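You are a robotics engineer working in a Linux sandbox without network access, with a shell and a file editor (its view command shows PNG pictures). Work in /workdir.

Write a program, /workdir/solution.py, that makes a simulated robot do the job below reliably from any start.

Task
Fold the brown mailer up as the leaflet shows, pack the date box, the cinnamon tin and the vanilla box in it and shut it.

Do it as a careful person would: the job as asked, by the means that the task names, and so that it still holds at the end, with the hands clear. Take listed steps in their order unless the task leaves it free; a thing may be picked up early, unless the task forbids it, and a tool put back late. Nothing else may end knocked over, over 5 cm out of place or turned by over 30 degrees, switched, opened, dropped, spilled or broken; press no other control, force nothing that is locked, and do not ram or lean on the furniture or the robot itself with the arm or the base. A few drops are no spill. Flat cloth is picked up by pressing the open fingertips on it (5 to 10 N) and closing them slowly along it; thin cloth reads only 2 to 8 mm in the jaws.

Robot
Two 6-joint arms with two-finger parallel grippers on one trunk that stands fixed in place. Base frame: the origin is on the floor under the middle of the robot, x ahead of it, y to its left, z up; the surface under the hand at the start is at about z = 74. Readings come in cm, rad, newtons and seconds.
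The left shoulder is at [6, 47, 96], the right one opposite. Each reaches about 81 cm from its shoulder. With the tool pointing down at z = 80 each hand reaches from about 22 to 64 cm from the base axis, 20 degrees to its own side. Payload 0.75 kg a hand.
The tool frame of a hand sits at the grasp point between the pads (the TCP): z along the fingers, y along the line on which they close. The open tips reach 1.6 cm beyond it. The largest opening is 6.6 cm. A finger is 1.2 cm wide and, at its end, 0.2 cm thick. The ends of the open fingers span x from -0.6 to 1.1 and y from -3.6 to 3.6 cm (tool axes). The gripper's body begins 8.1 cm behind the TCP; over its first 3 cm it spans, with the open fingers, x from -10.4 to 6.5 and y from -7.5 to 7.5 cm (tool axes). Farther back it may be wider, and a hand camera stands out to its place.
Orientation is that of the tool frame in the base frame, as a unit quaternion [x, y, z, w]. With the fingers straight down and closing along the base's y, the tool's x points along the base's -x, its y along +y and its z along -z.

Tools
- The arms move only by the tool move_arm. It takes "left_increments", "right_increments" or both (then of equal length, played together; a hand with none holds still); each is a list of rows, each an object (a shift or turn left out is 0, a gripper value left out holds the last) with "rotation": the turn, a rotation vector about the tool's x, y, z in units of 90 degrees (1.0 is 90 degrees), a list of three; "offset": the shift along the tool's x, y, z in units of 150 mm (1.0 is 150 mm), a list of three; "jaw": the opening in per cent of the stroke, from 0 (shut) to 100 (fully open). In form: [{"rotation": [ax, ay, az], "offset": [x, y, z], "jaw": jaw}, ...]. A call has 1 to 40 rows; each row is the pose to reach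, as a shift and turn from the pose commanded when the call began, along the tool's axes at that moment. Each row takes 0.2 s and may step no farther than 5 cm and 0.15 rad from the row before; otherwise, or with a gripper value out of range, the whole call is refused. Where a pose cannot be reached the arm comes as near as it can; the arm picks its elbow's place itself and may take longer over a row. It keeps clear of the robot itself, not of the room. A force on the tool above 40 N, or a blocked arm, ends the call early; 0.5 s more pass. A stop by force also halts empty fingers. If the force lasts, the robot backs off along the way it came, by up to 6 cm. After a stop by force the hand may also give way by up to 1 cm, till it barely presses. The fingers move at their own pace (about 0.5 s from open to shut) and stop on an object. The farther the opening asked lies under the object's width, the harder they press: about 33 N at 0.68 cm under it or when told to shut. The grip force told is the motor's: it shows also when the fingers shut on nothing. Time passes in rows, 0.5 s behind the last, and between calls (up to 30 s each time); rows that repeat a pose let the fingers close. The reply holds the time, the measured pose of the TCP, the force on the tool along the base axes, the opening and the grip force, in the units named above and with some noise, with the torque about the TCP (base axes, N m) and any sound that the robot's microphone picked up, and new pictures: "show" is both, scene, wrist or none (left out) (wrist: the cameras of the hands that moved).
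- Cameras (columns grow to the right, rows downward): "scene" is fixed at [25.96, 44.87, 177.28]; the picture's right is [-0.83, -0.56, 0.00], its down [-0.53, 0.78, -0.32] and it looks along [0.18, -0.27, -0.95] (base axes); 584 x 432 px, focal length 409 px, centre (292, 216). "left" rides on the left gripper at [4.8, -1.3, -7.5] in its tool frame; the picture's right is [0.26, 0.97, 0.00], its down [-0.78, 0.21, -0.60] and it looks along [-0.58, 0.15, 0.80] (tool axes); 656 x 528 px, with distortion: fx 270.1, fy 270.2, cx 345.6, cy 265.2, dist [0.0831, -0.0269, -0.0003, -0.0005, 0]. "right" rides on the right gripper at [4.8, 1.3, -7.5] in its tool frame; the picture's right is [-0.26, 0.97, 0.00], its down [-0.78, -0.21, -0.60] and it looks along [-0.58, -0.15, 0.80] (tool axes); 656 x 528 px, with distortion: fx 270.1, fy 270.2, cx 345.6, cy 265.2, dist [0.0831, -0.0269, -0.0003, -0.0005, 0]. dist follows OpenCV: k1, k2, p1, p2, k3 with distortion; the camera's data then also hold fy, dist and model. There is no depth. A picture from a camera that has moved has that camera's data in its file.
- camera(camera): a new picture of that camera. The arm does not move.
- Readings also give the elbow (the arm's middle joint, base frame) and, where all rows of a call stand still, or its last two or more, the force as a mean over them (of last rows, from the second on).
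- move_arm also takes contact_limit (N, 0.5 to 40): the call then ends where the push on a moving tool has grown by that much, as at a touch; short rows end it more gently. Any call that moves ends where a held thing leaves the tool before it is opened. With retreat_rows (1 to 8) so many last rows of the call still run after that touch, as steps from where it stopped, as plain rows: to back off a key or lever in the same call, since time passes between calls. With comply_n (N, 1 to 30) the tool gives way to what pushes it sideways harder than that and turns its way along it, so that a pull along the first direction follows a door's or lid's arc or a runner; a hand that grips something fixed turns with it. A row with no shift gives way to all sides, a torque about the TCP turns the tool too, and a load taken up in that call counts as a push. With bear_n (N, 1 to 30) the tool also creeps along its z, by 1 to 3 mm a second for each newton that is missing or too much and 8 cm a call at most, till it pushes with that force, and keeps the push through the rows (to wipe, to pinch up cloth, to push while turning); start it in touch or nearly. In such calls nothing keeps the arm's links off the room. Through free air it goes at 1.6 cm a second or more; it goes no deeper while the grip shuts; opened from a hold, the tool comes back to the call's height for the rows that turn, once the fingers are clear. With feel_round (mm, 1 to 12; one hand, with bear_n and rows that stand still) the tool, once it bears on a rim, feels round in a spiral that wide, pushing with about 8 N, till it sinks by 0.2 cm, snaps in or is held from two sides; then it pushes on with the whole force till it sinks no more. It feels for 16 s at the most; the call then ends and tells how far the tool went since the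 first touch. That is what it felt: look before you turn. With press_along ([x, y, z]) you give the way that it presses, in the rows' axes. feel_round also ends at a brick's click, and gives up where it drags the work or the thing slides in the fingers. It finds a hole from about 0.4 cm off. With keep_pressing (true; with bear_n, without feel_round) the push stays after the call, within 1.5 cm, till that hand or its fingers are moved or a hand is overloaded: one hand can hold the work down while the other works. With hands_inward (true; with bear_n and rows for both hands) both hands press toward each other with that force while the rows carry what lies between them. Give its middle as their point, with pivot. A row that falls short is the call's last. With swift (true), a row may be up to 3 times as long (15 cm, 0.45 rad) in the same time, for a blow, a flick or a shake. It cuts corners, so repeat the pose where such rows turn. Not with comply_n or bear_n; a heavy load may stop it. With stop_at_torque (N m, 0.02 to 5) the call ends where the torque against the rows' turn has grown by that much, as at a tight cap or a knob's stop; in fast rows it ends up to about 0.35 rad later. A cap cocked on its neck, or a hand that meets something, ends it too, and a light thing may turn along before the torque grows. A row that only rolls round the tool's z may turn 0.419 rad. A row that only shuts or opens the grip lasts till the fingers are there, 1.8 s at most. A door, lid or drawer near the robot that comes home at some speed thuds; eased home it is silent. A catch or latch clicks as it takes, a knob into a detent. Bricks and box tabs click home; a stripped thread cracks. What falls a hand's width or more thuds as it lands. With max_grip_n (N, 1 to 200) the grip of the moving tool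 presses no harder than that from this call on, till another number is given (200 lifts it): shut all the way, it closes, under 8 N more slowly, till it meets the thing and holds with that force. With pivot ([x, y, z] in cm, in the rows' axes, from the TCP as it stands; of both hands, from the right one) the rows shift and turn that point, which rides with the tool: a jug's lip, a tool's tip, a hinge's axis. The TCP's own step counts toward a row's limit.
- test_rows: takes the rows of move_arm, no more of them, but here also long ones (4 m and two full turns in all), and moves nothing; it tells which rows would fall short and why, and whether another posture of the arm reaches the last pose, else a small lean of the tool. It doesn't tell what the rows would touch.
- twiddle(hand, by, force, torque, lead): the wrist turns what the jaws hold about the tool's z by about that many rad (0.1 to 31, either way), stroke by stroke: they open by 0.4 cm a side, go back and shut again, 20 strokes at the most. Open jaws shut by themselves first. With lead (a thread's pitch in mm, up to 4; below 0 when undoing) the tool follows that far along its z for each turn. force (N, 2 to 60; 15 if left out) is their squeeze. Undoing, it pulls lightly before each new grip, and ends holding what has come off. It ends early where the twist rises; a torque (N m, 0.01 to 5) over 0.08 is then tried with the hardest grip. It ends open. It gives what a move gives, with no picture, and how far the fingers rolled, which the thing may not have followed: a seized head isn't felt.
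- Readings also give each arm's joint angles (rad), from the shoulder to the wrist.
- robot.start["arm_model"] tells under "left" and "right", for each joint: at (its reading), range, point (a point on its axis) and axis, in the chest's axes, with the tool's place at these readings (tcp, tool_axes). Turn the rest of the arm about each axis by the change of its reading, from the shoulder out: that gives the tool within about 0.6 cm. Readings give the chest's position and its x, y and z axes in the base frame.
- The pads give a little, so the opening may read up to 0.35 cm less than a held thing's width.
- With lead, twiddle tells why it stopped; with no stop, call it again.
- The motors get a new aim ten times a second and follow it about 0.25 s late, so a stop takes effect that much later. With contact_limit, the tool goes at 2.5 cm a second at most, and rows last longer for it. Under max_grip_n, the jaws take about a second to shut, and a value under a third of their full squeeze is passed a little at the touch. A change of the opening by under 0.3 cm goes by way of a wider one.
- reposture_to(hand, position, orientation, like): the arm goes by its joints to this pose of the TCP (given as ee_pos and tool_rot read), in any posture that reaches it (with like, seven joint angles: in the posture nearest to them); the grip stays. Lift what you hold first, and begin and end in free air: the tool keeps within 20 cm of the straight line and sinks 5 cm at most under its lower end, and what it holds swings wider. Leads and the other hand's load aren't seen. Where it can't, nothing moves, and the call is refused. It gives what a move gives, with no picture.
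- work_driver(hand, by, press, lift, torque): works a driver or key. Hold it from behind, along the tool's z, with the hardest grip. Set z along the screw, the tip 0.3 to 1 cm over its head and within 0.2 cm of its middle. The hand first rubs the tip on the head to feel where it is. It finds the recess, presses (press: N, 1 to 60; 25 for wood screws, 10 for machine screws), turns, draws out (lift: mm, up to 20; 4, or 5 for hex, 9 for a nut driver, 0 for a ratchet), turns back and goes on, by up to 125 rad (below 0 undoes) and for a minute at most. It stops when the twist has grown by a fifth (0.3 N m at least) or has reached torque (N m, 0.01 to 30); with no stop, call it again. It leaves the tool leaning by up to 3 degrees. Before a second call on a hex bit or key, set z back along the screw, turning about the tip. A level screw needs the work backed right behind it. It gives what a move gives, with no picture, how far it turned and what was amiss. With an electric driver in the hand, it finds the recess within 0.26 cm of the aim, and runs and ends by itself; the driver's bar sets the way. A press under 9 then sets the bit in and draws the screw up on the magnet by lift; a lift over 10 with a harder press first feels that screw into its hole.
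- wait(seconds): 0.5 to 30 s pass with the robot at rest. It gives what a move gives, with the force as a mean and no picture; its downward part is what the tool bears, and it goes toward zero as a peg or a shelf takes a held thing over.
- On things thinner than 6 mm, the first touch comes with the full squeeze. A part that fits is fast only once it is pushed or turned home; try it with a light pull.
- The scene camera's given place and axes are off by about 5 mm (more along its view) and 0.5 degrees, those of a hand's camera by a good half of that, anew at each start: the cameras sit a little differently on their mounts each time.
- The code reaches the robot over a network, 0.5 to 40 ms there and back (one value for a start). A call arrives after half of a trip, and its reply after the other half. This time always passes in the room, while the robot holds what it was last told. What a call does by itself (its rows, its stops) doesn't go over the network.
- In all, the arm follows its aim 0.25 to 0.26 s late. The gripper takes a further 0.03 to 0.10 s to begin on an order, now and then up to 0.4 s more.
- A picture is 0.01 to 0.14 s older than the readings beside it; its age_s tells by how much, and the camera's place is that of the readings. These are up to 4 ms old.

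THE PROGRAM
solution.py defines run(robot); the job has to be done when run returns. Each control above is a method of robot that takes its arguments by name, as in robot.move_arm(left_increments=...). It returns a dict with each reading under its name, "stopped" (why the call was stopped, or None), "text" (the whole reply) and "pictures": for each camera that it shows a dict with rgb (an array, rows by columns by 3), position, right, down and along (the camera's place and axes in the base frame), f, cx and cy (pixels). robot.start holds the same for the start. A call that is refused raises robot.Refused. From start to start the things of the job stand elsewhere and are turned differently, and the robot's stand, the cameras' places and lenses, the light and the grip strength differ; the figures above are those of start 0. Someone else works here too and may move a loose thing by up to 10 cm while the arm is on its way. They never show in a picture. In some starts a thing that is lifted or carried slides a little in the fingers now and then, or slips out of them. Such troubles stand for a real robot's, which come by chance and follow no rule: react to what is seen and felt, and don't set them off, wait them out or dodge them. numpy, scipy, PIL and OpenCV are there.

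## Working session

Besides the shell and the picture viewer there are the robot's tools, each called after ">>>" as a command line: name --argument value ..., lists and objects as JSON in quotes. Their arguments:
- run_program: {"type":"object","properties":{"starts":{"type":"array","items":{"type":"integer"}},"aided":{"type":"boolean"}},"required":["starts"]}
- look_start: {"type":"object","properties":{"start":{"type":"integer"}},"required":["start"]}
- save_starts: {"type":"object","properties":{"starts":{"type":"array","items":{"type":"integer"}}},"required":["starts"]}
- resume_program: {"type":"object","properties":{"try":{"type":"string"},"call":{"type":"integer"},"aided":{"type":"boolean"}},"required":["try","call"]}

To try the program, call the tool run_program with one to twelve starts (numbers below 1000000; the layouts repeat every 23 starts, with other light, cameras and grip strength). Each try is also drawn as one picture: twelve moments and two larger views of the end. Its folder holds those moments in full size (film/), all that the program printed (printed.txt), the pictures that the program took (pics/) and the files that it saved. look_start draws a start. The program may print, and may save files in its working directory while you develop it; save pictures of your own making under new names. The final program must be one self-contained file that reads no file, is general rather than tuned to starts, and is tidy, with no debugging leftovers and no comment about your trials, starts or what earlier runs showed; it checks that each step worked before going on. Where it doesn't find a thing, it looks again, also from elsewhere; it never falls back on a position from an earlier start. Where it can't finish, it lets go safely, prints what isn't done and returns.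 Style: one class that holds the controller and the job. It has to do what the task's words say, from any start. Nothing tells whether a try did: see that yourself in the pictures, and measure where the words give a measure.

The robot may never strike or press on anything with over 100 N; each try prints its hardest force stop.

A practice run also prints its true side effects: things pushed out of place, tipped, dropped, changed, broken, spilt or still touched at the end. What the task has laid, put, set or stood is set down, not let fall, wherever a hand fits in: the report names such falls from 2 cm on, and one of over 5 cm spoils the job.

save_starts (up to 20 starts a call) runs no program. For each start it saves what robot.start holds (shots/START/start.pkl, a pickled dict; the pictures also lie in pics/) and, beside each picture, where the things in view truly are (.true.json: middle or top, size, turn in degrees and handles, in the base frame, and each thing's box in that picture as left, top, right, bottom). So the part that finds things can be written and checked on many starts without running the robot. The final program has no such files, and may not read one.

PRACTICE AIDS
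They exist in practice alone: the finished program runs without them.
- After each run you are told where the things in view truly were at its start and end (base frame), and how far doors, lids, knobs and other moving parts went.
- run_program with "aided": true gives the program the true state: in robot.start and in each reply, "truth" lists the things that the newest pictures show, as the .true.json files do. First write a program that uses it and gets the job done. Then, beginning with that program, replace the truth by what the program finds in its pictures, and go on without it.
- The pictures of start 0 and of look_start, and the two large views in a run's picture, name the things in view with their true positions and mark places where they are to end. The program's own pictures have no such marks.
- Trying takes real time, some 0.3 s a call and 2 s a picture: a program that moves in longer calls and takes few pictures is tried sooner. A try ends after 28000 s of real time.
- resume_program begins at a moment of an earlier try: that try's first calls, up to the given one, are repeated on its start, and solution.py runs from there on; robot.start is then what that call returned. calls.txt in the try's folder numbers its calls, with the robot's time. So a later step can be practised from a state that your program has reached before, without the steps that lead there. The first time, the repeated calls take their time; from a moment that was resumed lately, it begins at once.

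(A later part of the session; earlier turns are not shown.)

```bash
cd /workdir; ls; ls src dev runs; wc -l src/*.py dev/*.py
```

```text
dev
pics
runs
shots
solution.py
src
start0
dev:
a.py
b.py
base0.py
base1.py
blank_mean.png
build.py
c.py
cal1.py
cal2.py
cal27.pkl
e1.py
e2.py
e3.py
flatfit.py
geo.py
harness.py
k2.py
kin.py
lag.py
lib.py
m0.png
m1.png
misc1.py
mont.py
t1.py
t2.py
tips.py
v.png
v2.png
z0.png

runs:
003_start5
004_start0
005_start1
006_start1
007_start1
008_start1
009_start1
010_start13
010_start27
011_start0
011_start1
012_start1
013_start1
014_start1
015_start1
016_start1
017_start1

src:
p0_head.py
p1_arm.py
p2_see.py
p3_way.py
p5_fold.py
  171 src/p0_head.py
  138 src/p1_arm.py
  147 src/p2_see.py
  113 src/p3_way.py
   32 src/p5_fold.py
   12 dev/a.py
    8 dev/b.py
   41 dev/base0.py
   21 dev/base1.py
   11 dev/build.py
   19 dev/c.py
   22 dev/cal1.py
   29 dev/cal2.py
   21 dev/e1.py
   15 dev/e2.py
    9 dev/e3.py
   42 dev/flatfit.py
   26 dev/geo.py
   39 dev/harness.py
   18 dev/k2.py
   26 dev/kin.py
   21 dev/lag.py
   13 dev/lib.py
   28 dev/misc1.py
   17 dev/mont.py
    9 dev/t1.py
    7 dev/t2.py
   35 dev/tips.py
 1090 total
```

```bash
cd /workdir; cat src/p0_head.py src/p1_arm.py
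```

```text
"""Folds a roll-end mailer from its flat blank, packs three goods in it and shuts it.

Lengths are in cm and poses are 4 x 4 matrices. The mailer's frame lies on the table under the middle of
its floor: u runs to its right, v toward its lid.
"""
import cv2
import numpy as np
from scipy.ndimage import map_coordinates
from scipy.optimize import least_squares
from scipy.spatial import cKDTree
from scipy.spatial.transform import Rotation

HANDS = ("left", "right")
SIDE = {"left": -1, "right": 1}
OTHER = {"left": "right", "right": "left"}
TABLE = 74.0
STAND_FRONT, STAND_TOP = 17.7, 83.5
UP = np.array([0.0, 0.0, 1.0])

# The arm: links, joint ranges, stiffness (N m per rad) and friction (rad); sag and further friction
# grow with the lever (cm) that the hand's weight has on a joint.
UPPER_ARM, FOREARM, HAND_LENGTH = np.array([5.956, 0.0, 30.0]), 30.0, 19.97
LOW = np.array([-3.0, -1.77, 0.35, -3.0, -1.79, -3.0])
HIGH = np.array([3.0, 1.19, 3.05, 3.0, 2.15, 3.0])
STIFFNESS = np.array([70.0, 240.0, 240.0, 60.0, 110.0, 50.0])
FRICTION = np.radians([0.22, 0.12, 0.26, 0.15, 0.08, 0.25])
SAG_PER_LEVER, FRICTION_PER_LEVER = np.radians(0.021), np.radians(0.008)
STROKE = 6.6
TIP = np.array([0.4, 0.0, 1.6])

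# The outline of the open fingers' ends as the left hand's camera sees it, in the plane of the tips.
FINGER_OUTLINES = ([(-1.37, -3.78), (-0.12, -3.33), (0.92, -3.33), (0.59, -4.28)],
                   [(0.59, 4.53), (0.89, 3.28), (-0.12, 3.28), (-1.44, 4.16)])

# The blank: the right half of its outline, and its panels as parent, crease point, outward way and shape.
CARD = 0.3
HALF_OUTLINE = [(1.3, -13.45), (10, -13.45), (10.1, -13.3), (13.4, -13.15), (15.75, -11.7), (15.75, -6.65),
                (15.5, -6.45), (15.5, -6.15), (17.63, -6.15), (17.63, -5.85), (25.5, -5.55), (25.5, 5.55),
                (17.63, 5.85), (17.63, 6.15), (15.5, 6.15), (15.5, 6.45), (15.75, 6.65), (15.75, 11.7),
                (13.4, 13.15), (10, 13.35), (9.3, 13.6), (10.5, 13.9), (12, 14.8), (14, 16.7), (15.65, 18.9),
                (15.65, 22.5), (9.3, 24.8), (9.3, 25.39), (8.8, 25.39), (8.8, 30.4), (8.3, 31.65), (7, 32.2),
                (0, 32.2)]
PANELS = {
    "floor": (None, (0, 0), (1, 0), [(-10.32, -6.15), (10.32, -6.15), (10.32, 6.15), (-10.32, 6.15)]),
    "front": ("floor", (0, -6.15), (0, -1), [(-10, -13.45), (10, -13.45), (10, -6.15), (-10, -6.15)]),
    "back": ("floor", (0, 6.15), (0, 1), [(-10, 6.15), (10, 6.15), (10, 13.48), (-10, 13.48)]),
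    "lid": ("back", (0, 13.48), (0, 1), [(-9.3, 13.48), (9.3, 13.48), (9.3, 25.39), (-9.3, 25.39)]),
    "flap": ("lid", (0, 25.39), (0, 1), [(-8.8, 25.39), (8.8, 25.39), (8.8, 30.4), (8.3, 31.65), (7, 32.2),
                                         (-7, 32.2), (-8.3, 31.65), (-8.8, 30.4)]),
}
SIDE_PANELS = {
    "front ear": ("front", 10.0, [(10, -13.3), (13.4, -13.15), (15.75, -11.7), (15.75, -6.5), (10, -6.45)]),
    "back ear": ("back", 10.0, [(10, 6.45), (15.75, 6.5), (15.75, 11.7), (13.4, 13.15), (10, 13.3)]),
    "outer": ("floor", 10.32, [(10.32, -6.15), (17.63, -6.15), (17.63, 6.15), (10.32, 6.15)]),
    "top": ("outer", 17.63, [(17.63, -5.85), (18.31, -5.85), (18.31, 5.85), (17.63, 5.85)]),
    "inner": ("top", 18.31, [(18.31, -5.85), (25.5, -5.55), (25.5, 5.55), (18.31, 5.85)]),
    "wing": ("lid", 9.17, [(9.17, 13.6), (10.5, 13.9), (12, 14.8), (14, 16.7), (15.65, 18.9), (15.65, 22.5),
                           (9.17, 24.8)]),
}
PANELS.update({
    f"{side} {name}": (f"{side} {parent}" if parent in SIDE_PANELS else parent, (sign * crease, 0), (sign, 0),
                       [(sign * u, v) for u, v in shape[::sign]])
    for side, sign in SIDE.items() for name, (parent, crease, shape) in SIDE_PANELS.items()})


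def unit(vector):
    vector = np.asarray(vector, float)
    return vector / np.linalg.norm(vector, axis=-1, keepdims=True)


def pose(rotation=np.eye(3), position=(0, 0, 0)):
    matrix = np.eye(4)
    matrix[:3, :3], matrix[:3, 3] = rotation, position
    return matrix


def turn(axis, degrees, point=(0, 0, 0)):
    """The turn about an axis through a point."""
    rotation = Rotation.from_rotvec(unit(axis) * np.radians(degrees)).as_matrix()
    return pose(rotation, point - rotation @ point)


def shift(vector):
    return pose(position=vector)


def nudge(six):
    """The pose given by three shifts and a rotation vector."""
    return pose(Rotation.from_rotvec(six[3:]).as_matrix(), six[:3])


def on_table(x, y, yaw):
    return nudge(np.array([x, y, TABLE, 0, 0, yaw]))


def place(frame, points):
    return np.asarray(points, float) @ frame[:3, :3].T + frame[:3, 3]


def tool(point, heading, tilt, roll=0.0, tip=TIP):
    """The tool pose with `tip` at `point`: the fingers point `tilt` degrees from straight down toward
    `heading`; without roll they close level, and the camera is on the side that the hand leans to."""
    frame = turn(UP, heading) @ turn((0, 1, 0), 180 - tilt) @ turn(UP, roll)
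    return shift(point) @ frame @ shift(-np.asarray(tip))


def between(start, end, step=2.5, angle=0.1):
    """Evenly spaced poses after `start` up to `end`."""
    spin = Rotation.from_matrix(start[:3, :3].T @ end[:3, :3]).as_rotvec()
    way = end[:3, 3] - start[:3, 3]
    count = int(max(np.linalg.norm(way) / step, np.linalg.norm(spin) / angle)) + 1
    return [pose(start[:3, :3] @ Rotation.from_rotvec(spin * part).as_matrix(), start[:3, 3] + way * part)
            for part in np.arange(1, count + 1) / count]


def about_z(angle):
    cos, sin = np.cos(angle), np.sin(angle)
    return np.array([[cos, -sin, 0], [sin, cos, 0], [0, 0, 1]])


def about_y(angle):
    cos, sin = np.cos(angle), np.sin(angle)
    return np.array([[cos, 0, sin], [0, 1, 0], [-sin, 0, cos]])


def along_edges(corners, step, shortest=1.0):
    """Points along a counter-clockwise line of corners, with the outward normals there."""
    points, normals = [], []
    for a, b in zip(np.array(corners[:-1], float), np.array(corners[1:], float)):
        length = np.linalg.norm(b - a)
        if length >= shortest:
            count = max(round(length / step), 1)
            points += [a + (b - a) * (k + 1) / (count + 1) for k in range(count)]
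            normals += [np.array([b[1] - a[1], a[0] - b[0]]) / length] * count
    return np.c_[points, np.zeros(len(points))], np.c_[normals, np.zeros(len(points))]


def panel_frames(folds):
    """Where each panel of the flat blank goes when the creases stand at these angles (degrees)."""
    frames = {None: np.eye(4)}
    for name, (parent, crease, way, _) in PANELS.items():
        frames[name] = frames[parent] @ turn((way[1], -way[0], 0), folds.get(name, 0.0), (*crease, CARD / 2))
    return frames


def scatter(shape, step=1.5):
    """Points on the rim and all over the face of a flat panel."""
    rim = along_edges(shape + shape[:1], step, 0.1)[0][:, :2]
    grid = np.mgrid[-27:27:step, -15:33:step].reshape(2, -1).T
    face = [point for point in grid if cv2.pointPolygonTest(np.float32(shape), tuple(point), False) > 0]
    points = np.vstack([shape, rim, *face])
    return np.c_[points, np.full(len(points), CARD / 2)]


PANEL_POINTS = {name: scatter(panel[3]) for name, panel in PANELS.items()}


def project(view, points):
    """Pixels of points in a view: a picture with its camera's pose under "pose"."""
    local = (np.asarray(points, float) - view["pose"][:3, 3]) @ view["pose"][:3, :3]
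    x, y = np.moveaxis(local[..., :2] / np.maximum(local[..., 2:], 1e-3), -1, 0)
    k1, k2 = view.get("dist", (0, 0))[:2]
    square = np.minimum(x * x + y * y, 3.0)
    scale = 1 + k1 * square + k2 * square ** 2
    return np.stack([view["f"] * x * scale + view["cx"], view.get("fy", view["f"]) * y * scale + view["cy"]], -1)


def sample(image, pixels, order=1):
    return map_coordinates(image, [pixels[..., 1], pixels[..., 0]], order=order, output=np.float32)


class MailerPacker:
    """The controller of the two arms, and the job."""

    def __init__(self, robot):
        self.robot = robot
        self.reply = robot.start
        self.shoulder = {hand: np.array([6.0, -47.0 * SIDE[hand], 96.0]) for hand in HANDS}
        self.zero = {hand: np.zeros(6) for hand in HANDS}
        self.mount = {camera: np.zeros(6) for camera in HANDS + ("scene",)}
        self.aim = {hand: self.joints(hand) for hand in HANDS}
        self.sent = {hand: self.forward(hand, self.aim[hand]) for hand in HANDS}
        self.way = {hand: np.zeros(6) for hand in HANDS}
        self.push = {hand: np.zeros(3) for hand in HANDS}
        self.jaw = {hand: STROKE for hand in HANDS}
        self.box = None
        self.folds = {name: 0.0 for name in PANELS}
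        self.clutter = np.zeros((0, 3))

    # ------------------------------------------------------------------------------------- kinematics

    def joints(self, hand):
        """The joint angles as they truly are."""
        return np.delete(self.reply[f"{hand}_joint angles"], 2) + self.zero[hand]

    def links(self, hand, q):
        """The tool's pose, and a point on each joint's axis with that axis."""
        sign, shoulder = SIDE[hand], self.shoulder[hand]
        base = about_z(sign * q[0])
        forearm = base @ about_y(q[1] + q[2])
        fork = forearm @ about_z(sign * q[3])
        flange = fork @ about_y(q[4]) @ about_z(sign * q[5])
        elbow = shoulder + base @ about_y(q[1]) @ UPPER_ARM
        wrist = elbow + FOREARM * forearm[:, 2]
        points = np.array([shoulder, shoulder, elbow, wrist, wrist, wrist])
        axes = np.array([sign * UP, base[:, 1], base[:, 1], sign * forearm[:, 2], fork[:, 1], sign * flange[:, 2]])
        return pose(flange, wrist + HAND_LENGTH * flange[:, 2]), points, axes

    def forward(self, hand, q):
        return self.links(hand, q)[0]

    def postures(self, hand, target):
        """The two sets of joint angles that give a pose, one for each way of bending the wrist."""
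        sign, upper = SIDE[hand], np.linalg.norm(UPPER_ARM)
        crank = np.arctan2(UPPER_ARM[0], UPPER_ARM[2])
        x, y, z = wrist = target[:3, 3] - HAND_LENGTH * target[:3, 2] - self.shoulder[hand]
        bend = np.arccos(np.clip((wrist @ wrist - upper ** 2 - FOREARM ** 2) / (2 * upper * FOREARM), -1, 1))
        lean = np.arctan2(np.hypot(x, y), z) - np.arctan2(FOREARM * np.sin(bend), upper + FOREARM * np.cos(bend))
        swing = np.arctan2(y, x)
        rest = (about_z(swing) @ about_y(lean + bend)).T @ target[:3, :3]
        return [np.array([sign * swing, lean - crank, bend + crank, sign * np.arctan2(k * rest[1, 2], k * rest[0, 2]),
                          k * np.arccos(np.clip(rest[2, 2], -1, 1)), sign * np.arctan2(k * rest[2, 1], -k * rest[2, 0])])
                for k in (1, -1)]

    def track(self, hand, q, waypoints, step=2.5):
        """The joint angles along straight lines through the waypoints, starting from `q`."""
        chain, last = [q], self.forward(hand, q)
        for waypoint in waypoints:
            for target in between(last, waypoint, step):
                changes = [(option - chain[-1] + np.pi) % (2 * np.pi) - np.pi for option in self.postures(hand, target)]
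                chain.append(chain[-1] + min(changes, key=lambda change: np.abs(change).sum()))
            last = waypoint
        return np.array(chain)

    @staticmethod
    def leeway(chain):
        """How far (rad) a track stays from the joints' limits and from a sudden swing of the wrist."""
        swing = np.abs(np.diff(chain, axis=0)).max(initial=0)
        return min((chain - LOW).min(), (HIGH - chain).min(), 0.7 - swing)

    def here(self, hand):
        """The tool's true pose."""
        return self.forward(hand, self.joints(hand))

    def aimed(self, hand):
        return self.forward(hand, self.aim[hand])

    # ----------------------------------------------------------------------------------------- motion

    def order(self, hand, q, push):
        """The pose to command so that the soft joints come to `q` and the tool pushes with `push` (N)."""
        frame, points, axes = self.links(hand, q)
        torques = np.cross(axes, place(frame, TIP) - points) @ push / 100
        levers = np.cross(axes, place(frame, (0, 0, -12)) - points) @ -UP
        lag = SAG_PER_LEVER * levers - (FRICTION + FRICTION_PER_LEVER * np.abs(levers)) * self.way[hand]
        return self.forward(hand, q - self.zero[hand] - lag + torques / STIFFNESS)

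    def steer(self, hand, q, moving=True):
        """Notes the way that each joint has been moving, which its friction works against."""
        self.way[hand] = np.clip(self.way[hand] + moving * (q - self.aim[hand]) / 0.002, -1, 1)
        self.aim[hand] = q

    def move(self, hand, *waypoints, push=(0, 0, 0), jaw=None, step=2.5, hold=0, **options):
        """Moves the tool in straight lines; its push grows or fades to `push` on the first of them."""
        chain = self.track(hand, self.aim[hand], waypoints or [self.aimed(hand)], step)
        if (chain < LOW - 0.04).any() or (chain > HIGH + 0.03).any():
            raise RuntimeError(f"the {hand} hand cannot reach")
        ramp = len(between(self.aimed(hand), waypoints[0], step)) if waypoints else 1
        pushes = np.linspace(self.push[hand], push, ramp + 1)
        orders = [self.sent[hand]]
        for k, q in enumerate(chain[1:], 1):
            self.steer(hand, q)
            orders += between(orders[-1], self.order(hand, q, pushes[min(k, ramp)]), max(1.5 * step, 1.5), 0.14)
        self.push[hand] = np.array(push, float)
        self.jaw[hand] = self.jaw[hand] if jaw is None else jaw
        return self.play(hand, orders[1:] + orders[-1:] * hold, options)

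    def play(self, hand, orders, options):
        """Sends poses as rows. Returns why they were stopped, if they were."""
        while orders:
            back, rows = np.linalg.inv(self.sent[hand]), []
            while orders and len(rows) < 40 and not (rows and np.linalg.norm(rows[-1]["rotation"]) > 1.6):
                self.sent[hand] = orders.pop(0)
                row = back @ self.sent[hand]
                rows.append({"offset": (row[:3, 3] / 15).tolist(), "jaw": 100 * self.jaw[hand] / STROKE,
                             "rotation": (Rotation.from_matrix(row[:3, :3]).as_rotvec() / (np.pi / 2)).tolist()})
            self.reply = self.robot.move_arm(**{f"{hand}_increments": rows}, **options)
            if self.reply["stopped"] or "out of reach" in self.reply["text"]:
                self.resume(hand)
                return self.reply["stopped"] or "out of reach"
        return None

    def resume(self, hand):
        """After a stop the robot takes the measured pose as its command."""
        self.aim[hand], self.push[hand] = self.joints(hand), np.zeros(3)
        self.sent[hand] = self.forward(hand, self.aim[hand] - self.zero[hand])

    def swing(self, hand, goal):
        """Goes to these joint angles by turning all joints evenly."""
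        for q in np.linspace(self.aim[hand], goal, int(np.abs(goal - self.aim[hand]).max() / 1.0) + 2)[1:]:
            self.steer(hand, q)
            self.sent[hand] = target = self.order(hand, q, np.zeros(3))
            self.reply = self.robot.reposture_to(
                hand=hand, position=target[:3, 3].tolist(), like=np.insert(q, 2, 0).tolist(),
                orientation=Rotation.from_matrix(target[:3, :3]).as_quat().tolist())
            if self.reply["stopped"]:
                self.resume(hand)
                raise RuntimeError(f"the {hand} arm was stopped on its way")
```

```bash
cd /workdir; cat src/p2_see.py src/p3_way.py src/p5_fold.py
```

```text
    # ----------------------------------------------------------------------------------------- seeing

    def look(self, camera):
        """A new picture, with its camera's calibrated pose."""
        view = dict(self.robot.camera(camera=camera)["pictures"][camera], camera=camera)
        view["given"] = pose(np.c_[view["right"], view["down"], view["along"]], view["position"])
        if camera in HANDS:
            view["readings"] = self.joints(camera) - self.zero[camera]
            view["given"] = np.linalg.inv(self.forward(camera, view["readings"])) @ view["given"]
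        view["log"] = np.log(cv2.GaussianBlur(view["rgb"].astype(np.float32), (0, 0), 0.7) + 4)
        return self.posed(view)

    def posed(self, view):
        camera = view["camera"]
        frame = view["given"] @ nudge(self.mount[camera])
        if camera in HANDS:
            frame = self.forward(camera, view["readings"] + self.zero[camera]) @ frame
        return dict(view, pose=frame)

    @staticmethod
    def card_shade(view, brown_spots):
        """An image in which card is higher than the table, and the mask of where it is one or the other."""
        red, green, blue = np.moveaxis(view["log"], -1, 0)
        hue, warmth = 0.7 * (green - blue) - (red - green), red - blue
        pixels = project(view, brown_spots)
        values = np.array([sample(image, pixels, 0) for image in (hue, warmth, green)])
        usual = np.median(values[:, (values[1] > 0.15) & (values[2] > 3.9)], axis=1)
        brown = (np.abs(hue - usual[0]) < 0.17) & (np.abs(warmth - usual[1]) < 0.27) & (green > usual[2] - 0.8)
        return hue + 0.12 * green, brown

    @staticmethod
    def match_edges(view, shade, usable, points, normals, reach, least):
        """Searches across the model's edges for the steepest fall of `shade`. Returns the points that found
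        one, the pixels of those falls and the edges' normals in the picture."""
        pixels = project(view, points)
        run = project(view, points + 0.1 * np.cross(UP, normals)) - pixels
        across = unit(run[:, ::-1] * (1, -1) + 1e-9)
        across *= np.sign(((project(view, points + 0.1 * normals) - pixels) * across).sum(1))[:, None]
        line = pixels[:, None] + across[:, None] * np.arange(-reach - 3, reach + 4)[:, None]
        windows = np.lib.stride_tricks.sliding_window_view
        fall = windows(sample(shade, line), 7, 1) @ np.array([1, 1, 1, 0, -1, -1, -1]) / 3
        fall *= windows(sample(usable.astype(np.float32), line) > 0.9, 7, 1)[..., [0, -1]].all(-1)
        best = fall[:, 1:-1].argmax(1) + 1
        before, peak, after = (fall[np.arange(len(best)), best + k] for k in (-1, 0, 1))
        offset = best - reach + np.clip((before - after) / np.minimum(2 * (before - 2 * peak + after), -1e-6), -1, 1)
        found = peak > least
        return points[found], (pixels + across * offset[:, None])[found], across[found]

    @staticmethod
    def misses(view, match, moved=np.eye(4)):
        points, pixels, across = match
        return ((project(view, place(moved, points)) - pixels) * across).sum(1)

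    @staticmethod
    def blank_edges(step=0.6):
        corners = HALF_OUTLINE + [(-u, v) for u, v in HALF_OUTLINE[-2::-1]]
        points, normals = along_edges(corners, step)
        return points + CARD * UP, normals

    def search_blank(self, view, middle, span, yaws):
        """The pose at which the flat blank's outline best fits a picture laid on the table."""
        cell, half = 0.4, 85
        steps = np.arange(-half - round(span / cell), half + round(span / cell) + 1) * cell
        grid = np.stack(np.broadcast_arrays(middle[0] + steps, middle[1] + steps[:, None], TABLE + CARD), -1)
        shade, brown = self.card_shade(view, grid[half:-half:2, half:-half:2].reshape(-1, 3))
        pixels = project(view, grid)
        flat = cv2.GaussianBlur(sample(shade, pixels), (0, 0), 1.0)
        usable = cv2.erode((sample(brown, pixels, 0) > 0).astype(np.float32), np.ones((5, 5)))
        slopes = np.clip(np.stack(np.gradient(flat)[::-1], -1), -0.025, 0.025) * usable[..., None]
        slopes = cv2.GaussianBlur(slopes, (0, 0), 1.2)
        points, normals = self.blank_edges()
        results = []
        for yaw in yaws:
            template = np.zeros((2 * half + 1, 2 * half + 1, 2), np.float32)
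            column, row = (np.round(points @ about_z(yaw).T / cell).astype(int)[:, :2] + half).T
            template[row, column] = -(normals @ about_z(yaw).T)[:, :2]
            _, score, _, (column, row) = cv2.minMaxLoc(cv2.matchTemplate(slopes, template, cv2.TM_CCORR))
            results.append((score, *grid[row + half, column + half, :2], yaw))
        return on_table(*max(results)[1:])

    def fit_blank(self, view, frame, freedom):
        """Refines where the flat blank lies as this view has it. Returns that pose and the matched edges."""
        points, normals = self.blank_edges()
        shade, brown = self.card_shade(view, place(frame, points * 0.6))
        scale = view["f"] / np.linalg.norm(view["pose"][:3, 3] - frame[:3, 3])
        local = dict(view, pose=np.linalg.inv(frame) @ view["pose"])
        change = np.zeros(6)
        for reach in (1.6, 1.1, 0.7, 0.4, 0.3):
            reach = max(round(reach * scale), 3)
            moved = dict(view, pose=np.linalg.inv(nudge(change * freedom)) @ local["pose"])
            match = self.match_edges(moved, shade, brown, points, normals, reach, 0.04)
            change = least_squares(lambda x: np.r_[self.misses(local, match, nudge(x * freedom)), x], change,
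                                   loss="cauchy", f_scale=max(reach / 5, 0.7)).x
        good = np.abs(self.misses(local, match, nudge(change * freedom))) < 1.5
        return frame @ nudge(change * freedom), tuple(part[good] for part in match)

    def find_blank(self):
        """Finds the flat blank in the scene camera's picture."""
        view = self.look("scene")
        frame = self.search_blank(view, (42, 15), 32, np.radians(np.arange(0, 360, 4)))
        frame, match = self.fit_blank(view, frame, np.array([1, 1, 0, 0, 0, 0.1]))
        if len(match[0]) < 70:
            raise RuntimeError("the blank is not to be seen")
        self.box = frame
        return view, match

    def match_fingers(self, views):
        """The edges of the open fingertips in a hand's pictures, in the tool's frame."""
        hand = views[0]["camera"]
        mirror = np.array([1, -SIDE[hand], 1])
        edges = [along_edges(corners, 0.08, 0.5) for corners in FINGER_OUTLINES]
        points, normals = (np.vstack(part) for part in zip(*edges))
        points, normals = (points + TIP[2] * UP) * mirror, -normals * mirror
        dark = -np.sqrt(np.mean([view["rgb"].max(2) for view in views], 0)).astype(np.float32)
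        local, change = dict(views[0], pose=views[0]["given"]), np.zeros(3)
        for reach in (20, 10, 5):
            moved = dict(local, pose=shift(-change) @ local["pose"])
            match = self.match_edges(moved, dark, dark < 0, points, normals, reach, 1.0)
            change = least_squares(lambda x: np.r_[self.misses(local, match, shift(x)), x], change,
                                   loss="cauchy", f_scale=reach / 4).x
        return match

    def adjust(self, sightings, fingers):
        """Fits the joints' zeros, the cameras' mounts and the blank's pose to all that was seen of it."""
        spread = np.r_[[0.03] * 12, ([0.3] * 3 + [0.008] * 3) * 2, 0.5, 0.5, 1.0, [0.008] * 3, 2, 2, 0.05]
        start = self.box

        def errors(scaled):
            values = scaled * spread
            self.zero["left"], self.zero["right"], self.mount["left"], self.mount["right"], self.mount["scene"] = (
                values[:30].reshape(5, 6))
            self.box = start @ nudge(np.array([*values[30:32], 0, 0, 0, values[32]]))
            blank = [self.misses(self.posed(view), match, self.box) for view, match in sightings]
            tips = [2 * self.misses(dict(view, pose=view["given"] @ nudge(self.mount[view["camera"]])), match)
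                    for view, match in fingers]
            return np.concatenate(blank + tips)

        def softened(scaled):
            error = errors(scaled)
            return np.r_[error / (1 + (error / 2) ** 2) ** 0.25, 6 * scaled]

        before = dict(self.zero)
        error = errors(least_squares(softened, np.zeros(len(spread)), max_nfev=30).x)
        for hand in HANDS:
            self.aim[hand] = self.aim[hand] + self.zero[hand] - before[hand]
        return np.median(np.abs(error))

    # ------------------------------------------------------------------------------------ keeping clear

    def body(self, hand, q):
        """The arm as balls: their middles and radii."""
        frame, points, _ = self.links(hand, q)
        half = self.jaw[hand] / 2
        balls = [(x, sign * (half + y), z, radius) for sign in (-1, 1)
                 for x, y, z, radius in ((0.4, 0.3, 0.7, 1.0), (0.2, 0.8, -1.6, 1.7), (0, 1.0, -5.0, 2.4))]
        balls += [(0, y, -9.3, 2.3) for y in (-5.5, -2, 2, 5.5)]
        balls += [(4.9, 1.3 * SIDE[hand], -8.4, 2.0), (-7.2, 0, -11.8, 3.8), (0, 0, -13.5, 4.2), (0, 0, -20, 5.0)]
        balls = np.array(balls)
        arm = np.vstack([np.linspace(points[3], points[2], 6), np.linspace(points[2], points[0], 6)[1:]])
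        return np.vstack([place(frame, balls[:, :3]), arm]), np.r_[balls[:, 3], [4.5] * len(arm)]

    def card_points(self, folds=None):
        """Points all over the mailer, in its own frame."""
        frames = panel_frames(folds or self.folds)
        return np.vstack([place(frames[name], points) for name, points in PANEL_POINTS.items()])

    def clearance(self, hand):
        """A function that tells how near (cm) the arm comes to anything along a track."""
        things = [self.clutter] + ([place(self.box, self.card_points())] if self.box is not None else [])
        tree = cKDTree(np.vstack(things + [[(0, 0, 0)]]))
        others, other_radii = self.body(OTHER[hand], self.aim[OTHER[hand]])

        def nearest(chain):
            middles, radii = (np.concatenate(part) for part in zip(*(self.body(hand, q) for q in chain)))
            stand = np.hypot(np.maximum(middles[:, 0] - STAND_FRONT, 0), np.maximum(middles[:, 2] - STAND_TOP, 0))
            other = (np.linalg.norm(middles[:, None] - others, axis=2) - other_radii).min(1)
            return (np.min([middles[:, 2] - TABLE, stand, other, tree.query(middles)[0]], 0) - radii).min()

        return nearest

    def travel(self, hand, goal):
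        """Takes the arm to these joint angles by a way that is clear."""
        nearest, start = self.clearance(hand), self.aim[hand]
        margin = min(2.5, nearest([start, goal]) - 0.4)
        raised = [[q - (0, lift, 0, 0, 0, 0) for q in (start, goal)] for lift in (0.15, 0.3, 0.5, 0.8)]
        routes = [[]] + [route for pair in raised for route in (pair[:1], pair[1:], pair)]
        chance = np.random.default_rng(0)
        routes += [[np.clip(q + chance.normal(0, (0.25, 0.25, 0.3, 0.6, 0.6, 0.6)), LOW, HIGH) for q in raised[k % 4]]
                   for k in range(200)]
        for route in routes:
            stops = [start, *route, goal]
            if all(nearest(np.linspace(a, b, int(np.abs(b - a).max() / 0.06) + 2)) > margin
                   for a, b in zip(stops, stops[1:])):
                for q in stops[1:]:
                    self.swing(hand, q)
                return
        raise RuntimeError(f"the {hand} arm has no clear way")

    def best_track(self, hand, waypoints):
        """The track through the waypoints in the posture that suits them best, or None if neither does."""
        chains = [self.track(hand, q, waypoints[1:]) for q in self.postures(hand, waypoints[0])]
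        chains = [chain for chain in chains if self.leeway(chain) > 0]
        return max(chains, default=None,
                   key=lambda chain: min(self.leeway(chain), 0.3) - 0.02 * np.abs(chain[0] - self.aim[hand]).sum())

    def approach(self, hand, *plans):
        """Goes to the start of the first plan (a list of waypoints) that the arm can follow, and returns it."""
        nearest = self.clearance(hand)
        for plan in plans:
            chain = self.best_track(hand, plan)
            if chain is not None and nearest(chain[:1]) > 0.8:
                self.travel(hand, chain[0])
                return plan
        raise RuntimeError(f"the {hand} hand cannot get to its work")

    def bearing(self, hand, point):
        """The heading (degrees) from the shoulder to a point."""
        x, y, _ = point - self.shoulder[hand]
        return np.degrees(np.arctan2(y, x))

    def park(self, hand):
        """Takes the hand aside, out of the scene camera's view of the work."""
        self.approach(hand, [tool((32, -60 * SIDE[hand], TABLE + 26), -25 * SIDE[hand], 5)])

    # ------------------------------------------------------------------------------------ calibration

    def viewpoints(self, hand, target, roll, tilt, height):
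        """Tool poses from which the hand's camera looks at a point on the table, or as near it as it can."""
        axis = np.array([-0.58, -0.15 * SIDE[hand], 0.8])
        home = unit((self.shoulder[hand] - target) * (1, 1, 0))
        for back in (0, 5, 10, 15, 20, -6, -12):
            for swerve in (0, 25, -25):
                frame = tool(target + back * home + height * UP, self.bearing(hand, target) + swerve, tilt, roll)
                eye, sight = place(frame, (4.8, 0, -7.5)), frame[:3, :3] @ axis
                seen = eye + sight * (eye[2] - TABLE) / max(-sight[2], 0.6)
                yield [shift((target + back * home - seen) * (1, 1, 0)) @ frame]

    def calibrate(self):
        """Learns where hands and cameras truly are from pictures of the flat blank."""
        stations = ((0, 0, 16, 4), (75, 20, 12, 8), (0, 25, 12, 14), (-75, 35, 10, 0), (-70, 0, 16, 12),
                    (0, -15, 12, -3), (90, 45, 12, 2))
        sightings, fingers = [self.find_blank()], []
        for hand in HANDS:
            views = []
            for roll, tilt, height, v in stations:
                try:
                    self.approach(hand, *self.viewpoints(hand, place(self.box, (0, v, 0)), roll, tilt, height))
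                except RuntimeError:
                    continue
                views.append(self.look(hand))
                yaw = np.arctan2(self.box[1, 0], self.box[0, 0])
                frame = self.search_blank(views[-1], self.box[:2, 3], 8, yaw + np.radians(np.arange(-12, 13, 2)))
                match = self.fit_blank(views[-1], frame, np.array([1, 1, 1, 0.05, 0.05, 0.05]))[1]
                if len(match[0]) > 60:
                    sightings.append((views[-1], match))
            fingers.append((views[0], self.match_fingers(views)))
            self.park(hand)
        self.sightings = sightings, fingers
        return self.adjust(sightings, fingers)

    # ---------------------------------------------------------------------------------------- folding

    def press_plans(self, hand, spot, least_tilt=0):
        """Ways to set the open fingertips on a spot of the mailer, the most upright first."""
        point = place(self.box, spot)
        return [[tool(point + height * UP, self.bearing(hand, point) + swerve, tilt, tip=TIP + (0.5, 0, 0))
                 for height in (5, 1, 0)] for tilt in range(least_tilt, 46, 5) for swerve in (0, 15, -15)]

    def touch_down(self, hand, target, force):
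        """Lowers the fingertips on to what lies at `target` and presses on it with a force."""
        self.move(hand, shift(-0.1 * UP) @ target, push=-2 * UP, step=0.4)
        sunk = (self.here(hand) - self.aimed(hand))[2, 3]
        self.steer(hand, self.track(hand, self.aim[hand], [shift(sunk * UP) @ self.aimed(hand)])[-1], False)
        self.move(hand, push=-force * UP, hold=1)

    def hold(self, hand, spot, least_tilt=0, force=14):
        """Holds the mailer down with the open fingertips."""
        plan = self.approach(hand, *self.press_plans(hand, spot, least_tilt))
        self.move(hand, plan[1], jaw=STROKE)
        self.touch_down(hand, plan[2], force)

    def lift(self, hand, height=6):
        self.move(hand)
        self.move(hand, shift(height * UP) @ self.aimed(hand))

    def plough_plan(self, crease, length, angle, tilt, roll):
        """Waypoints that lift a flat panel by its edge. `crease` has its x pointing from the edge to it."""
        tip = TIP - (0, np.sign(roll) * (STROKE / 2 + 0.1), 0)
        spots = [(-length - 1.2, 0, 4), (-length - 1.2, 0, 0.8), (-length - 1.2, 0, 0), (-length + 0.1, 0, 0)]
        spots += [place(turn((0, 1, 0), part), (-length + 0.1, 0, 0)) for part in np.linspace(0, angle, 9)[1:]]
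        return [crease @ tool(spot, 0, tilt, roll, tip) for spot in spots]
```

```bash
cd /workdir; cat dev/harness.py dev/build.py dev/lib.py dev/e1.py dev/e2.py dev/e3.py; ls start0/pics pics
```

```text
# ======== development harness (not part of the final program) ========
import pickle, base64, zlib, time, traceback
np.set_printoptions(precision=2, suppress=True, linewidth=200)
def short(n): return n.replace('brown mailer ','').replace('right ','R').replace('left ','L').replace(' wall','').replace('wall ','').replace('lid wing','wing').replace('tuck ','').replace(' ','')
def yaw_of(T): return np.degrees(np.arctan2(T[1,0],T[0,0]))
class Spy:
    def __init__(s,robot,n=0): s.r=robot; s.n=n; s.start=robot.start; s.Refused=robot.Refused; s.truth={}; s.new={}; s.sounds=[]
    def __getattr__(s,name):
        if name.startswith('__'): raise AttributeError(name)
        def f(**kw):
            r=getattr(s.r,name)(**kw); s.n+=1
            if r.get('truth'): s.new={t['name']:t for t in r['truth']}; s.truth.update(s.new)
            if r.get('stopped'): print('   [%d] STOPPED'%s.n,r['stopped'])
            for l in r['text'].split('\n'):
                if 'sound' in l.lower() or 'heard' in l or 'click' in l or 'thud' in l or 'out of reach' in l: print('   [%d]'%s.n,l[:150])
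            return r
        return f
class Dev(MailerPacker):
    def ck(s,name):
        d={k:v for k,v in s.__dict__.items() if k not in ('robot','sightings','reply') and not k.startswith('_')}
        d['reply']={k:v for k,v in s.reply.items() if k not in ('pictures','arm_model','truth')}
        pickle.dump((s.robot.n,d),open('ck_%s.pkl'%name,'wb')); print('== ck',name,'call',s.robot.n,'t=%.0f'%s.reply['clock'])
    def see(s,tag='',cam='scene'):
        v=s.look(cam); T=s.robot.new
        print('   [%d]'%s.robot.n,tag,' '.join('%s=%.0f'%(short(n),t['now']) for n,t in sorted(T.items()) if 'now' in t and abs(t['now'])>0.7),[(t['centre'],t['yaw'],t['tilt']) for n,t in T.items() if n=='brown mailer'])
        s.keep(v,tag); return v
    def keep(s,v,tag=''):
        pickle.dump(dict(view={k:x for k,x in v.items() if k!='log'},box=s.box,folds=dict(s.folds),truth=dict(s.robot.truth),new=list(s.robot.new),aim={h:s.joints(h) for h in HANDS},jaw=dict(s.jaw),tag=tag),open('v%03d.pkl'%s.robot.n,'wb'))
    def rep(s,h,tag='',tip=TIP):
        B=np.linalg.inv(s.box); a=place(B@s.here(h),tip); b=place(B@s.aimed(h),tip)
        print('   [%d]'%s.robot.n,tag,h[0],'tip',a,'err',a-b,'F',B[:3,:3]@np.array(s.reply[h+'_wrist_force']),'w',s.reply[h+'_width'])
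def run(robot):
    if CK:
        n,d=pickle.loads(zlib.decompress(base64.b64decode(CK))); m=Dev.__new__(Dev); m.__dict__.update(d); m.robot=Spy(robot,n)
    else: m=Dev(Spy(robot))
    try: experiment(m)
    except Exception: print(''.join(traceback.format_exc().splitlines(True)[-7:]))
import sys,glob,pickle,base64,zlib,os
# usage: build.py experiment.py [checkpoint.pkl]   |   build.py final
os.chdir('/workdir')
src=''.join(open(f).read() for f in sorted(glob.glob('src/p[0-8]*.py')))
if sys.argv[1]=='final': out=src+open('src/p9_run.py').read()
else:
    ck=''
    if len(sys.argv)>2:
        b=open(sys.argv[2],'rb').read(); ck=base64.b64encode(zlib.compress(b)).decode(); print('resume: try',os.path.dirname(sys.argv[2]),'call',pickle.loads(b)[0])
    out=src+open('dev/harness.py').read()+open(sys.argv[1]).read()+'\nCK=%r\n'%ck
compile(out,'solution.py','exec'); open('solution.py','w').write(out)
import sys,pickle,json,glob,time,os
import numpy as np
np.set_printoptions(precision=2,suppress=True,linewidth=200)
SRC=''.join(open(f).read() for f in sorted(glob.glob('/workdir/src/p[0-8]*.py')))
exec(compile(SRC,'src','exec'))
sys.path.insert(0,'/workdir/dev')
from mont import mont
class Fake:
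    def __init__(s,i):
        s.start=pickle.load(open(f'/workdir/shots/{i}/start.pkl','rb')); s.pics=dict(s.start['pictures'])
        s.truth={t['name']:t for c in ('left','right','scene') for t in json.load(open(glob.glob(f'/workdir/shots/{i}/pics/*{c}.true.json')[0]))['things']}
    def camera(s,camera): return {'pictures':{camera:s.pics[camera]}}
def yaw_of(T): return np.degrees(np.arctan2(T[1,0],T[0,0]))
def experiment(m):
    t=time.process_time()
    for h in HANDS: m.park(h)
    lag=[]
    sw=m.swing
    def swing(h,q):
        sw(h,q); lag.append((h,m.aim[h].copy(),m.joints(h),m.way[h].copy(),np.r_[m.reply[h+'_wrist_force'],m.reply[h+'_wrist_torque']]))
    m.swing=swing
    print('cal',m.calibrate(),len(m.sightings[0]),[len(s[1][0]) for s in m.sightings[0]],'cpu',time.process_time()-t)
    del m.swing
    pickle.dump((m.sightings,lag),open('cal.pkl','wb'))
    for h in HANDS: print(h,np.degrees(m.zero[h]),m.mount[h][:3],np.degrees(m.mount[h][3:]))
    print(m.mount['scene'],m.box[:3,3],yaw_of(m.box)); m.see(); m.ck('cal')
    h='left'; c=place(m.box,(0,0,0.3)); P=[]
    T=lambda z:tool(c+z*UP,m.bearing(h,c),0)
    m.approach(h,[T(6),T(0)]); m.rep(h)
    m.move(h,T(1)); m.rep(h); m.move(h,T(0.3)); m.rep(h)
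    for f in (0,2,4,8,12,16,8,4,0):
        m.move(h,T(0),push=(0,0,-f),hold=2); m.rep(h,str(f)); P.append((m.sent[h],m.joints(h)-m.zero[h],np.r_[m.reply[h+'_wrist_force'],m.reply[h+'_wrist_torque']]))
    pickle.dump(P,open('press.pkl','wb'))
    m.move(h,T(5)); m.rep(h)
def experiment(m):
    tip=TIP+(0,3.4,0); h='left'
    def st(C):
        B=np.linalg.inv(C); a=place(B@m.here(h),tip); F=B[:3,:3]@m.reply[h+'_wrist_force']; return '(%.2f %.2f %.2f|%.1f %.1f %.1f)'%(*a,*F)
    for u,v,L,tilt,wait in ((-10,8.5,5.75,50,0),(-10,8.5,5.75,10,0),(-10,8.5,5.75,30,1),(-18.31,0,7.19,15,0),(-18.31,0,7.19,50,0)):
        C=m.box@shift((u,v,0)); print('---',u,v,tilt,wait)
        P=m.approach(h,m.plough_plan(C,L,12,tilt,-90)); e=C[:3,0]; ee=(C@turn((0,1,0),12))[:3,0]
        m.move(h,P[1]); m.touch_down(h,shift(-0.1*UP)@P[2],1)
        dz=shift((m.aimed(h)-P[2])[2,3]*UP); P=[dz@p for p in P]
        m.move(h,P[3],step=0.4,push=12*e-2*UP,hold=1); o=[st(C)]
        m.move(h,P[-1],step=0.5,push=12*ee); o.append(st(C))
        for f in ((12,12,12,12) if wait else (10,8,6,4,2)):
            m.move(h,push=f*ee,hold=10*wait); o.append(st(C))
        print(' '.join(o)); m.see()
        m.move(h,shift(-4*e+UP)@P[-1])
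def experiment(m):
    h='left'; P=[]
    def log(): P.append((m.sent[h],m.joints(h)-m.zero[h],np.r_[m.reply[h+'_wrist_force'],m.reply[h+'_wrist_torque']],m.way[h].copy()))
    for f,tilt,d in ((4,0,(0,4,0)),(16,0,(0,-4,0)),(10,35,(4,0,0)),(10,35,(-4,0,0))):
        m.hold(h,(0,0,CARD),tilt,force=f); log(); m.rep(h,'hold')
        T=m.aimed(h)
        for k in (0.1,0.2,0.3,0.5,1): m.move(h,shift(k*np.array(d))@T,push=-f*UP,step=1,hold=1); log()
        m.rep(h,str((f,tilt,d))); m.lift(h); m.park(h); b=m.box; m.find_blank(); print('     moved',(m.box-b)[:2,3],yaw_of(m.box))
    pickle.dump(P,open('press.pkl','wb'))
pics:

start0/pics:
000_left.json
000_left.png
000_right.json
000_right.png
000_scene.json
000_scene.png
```

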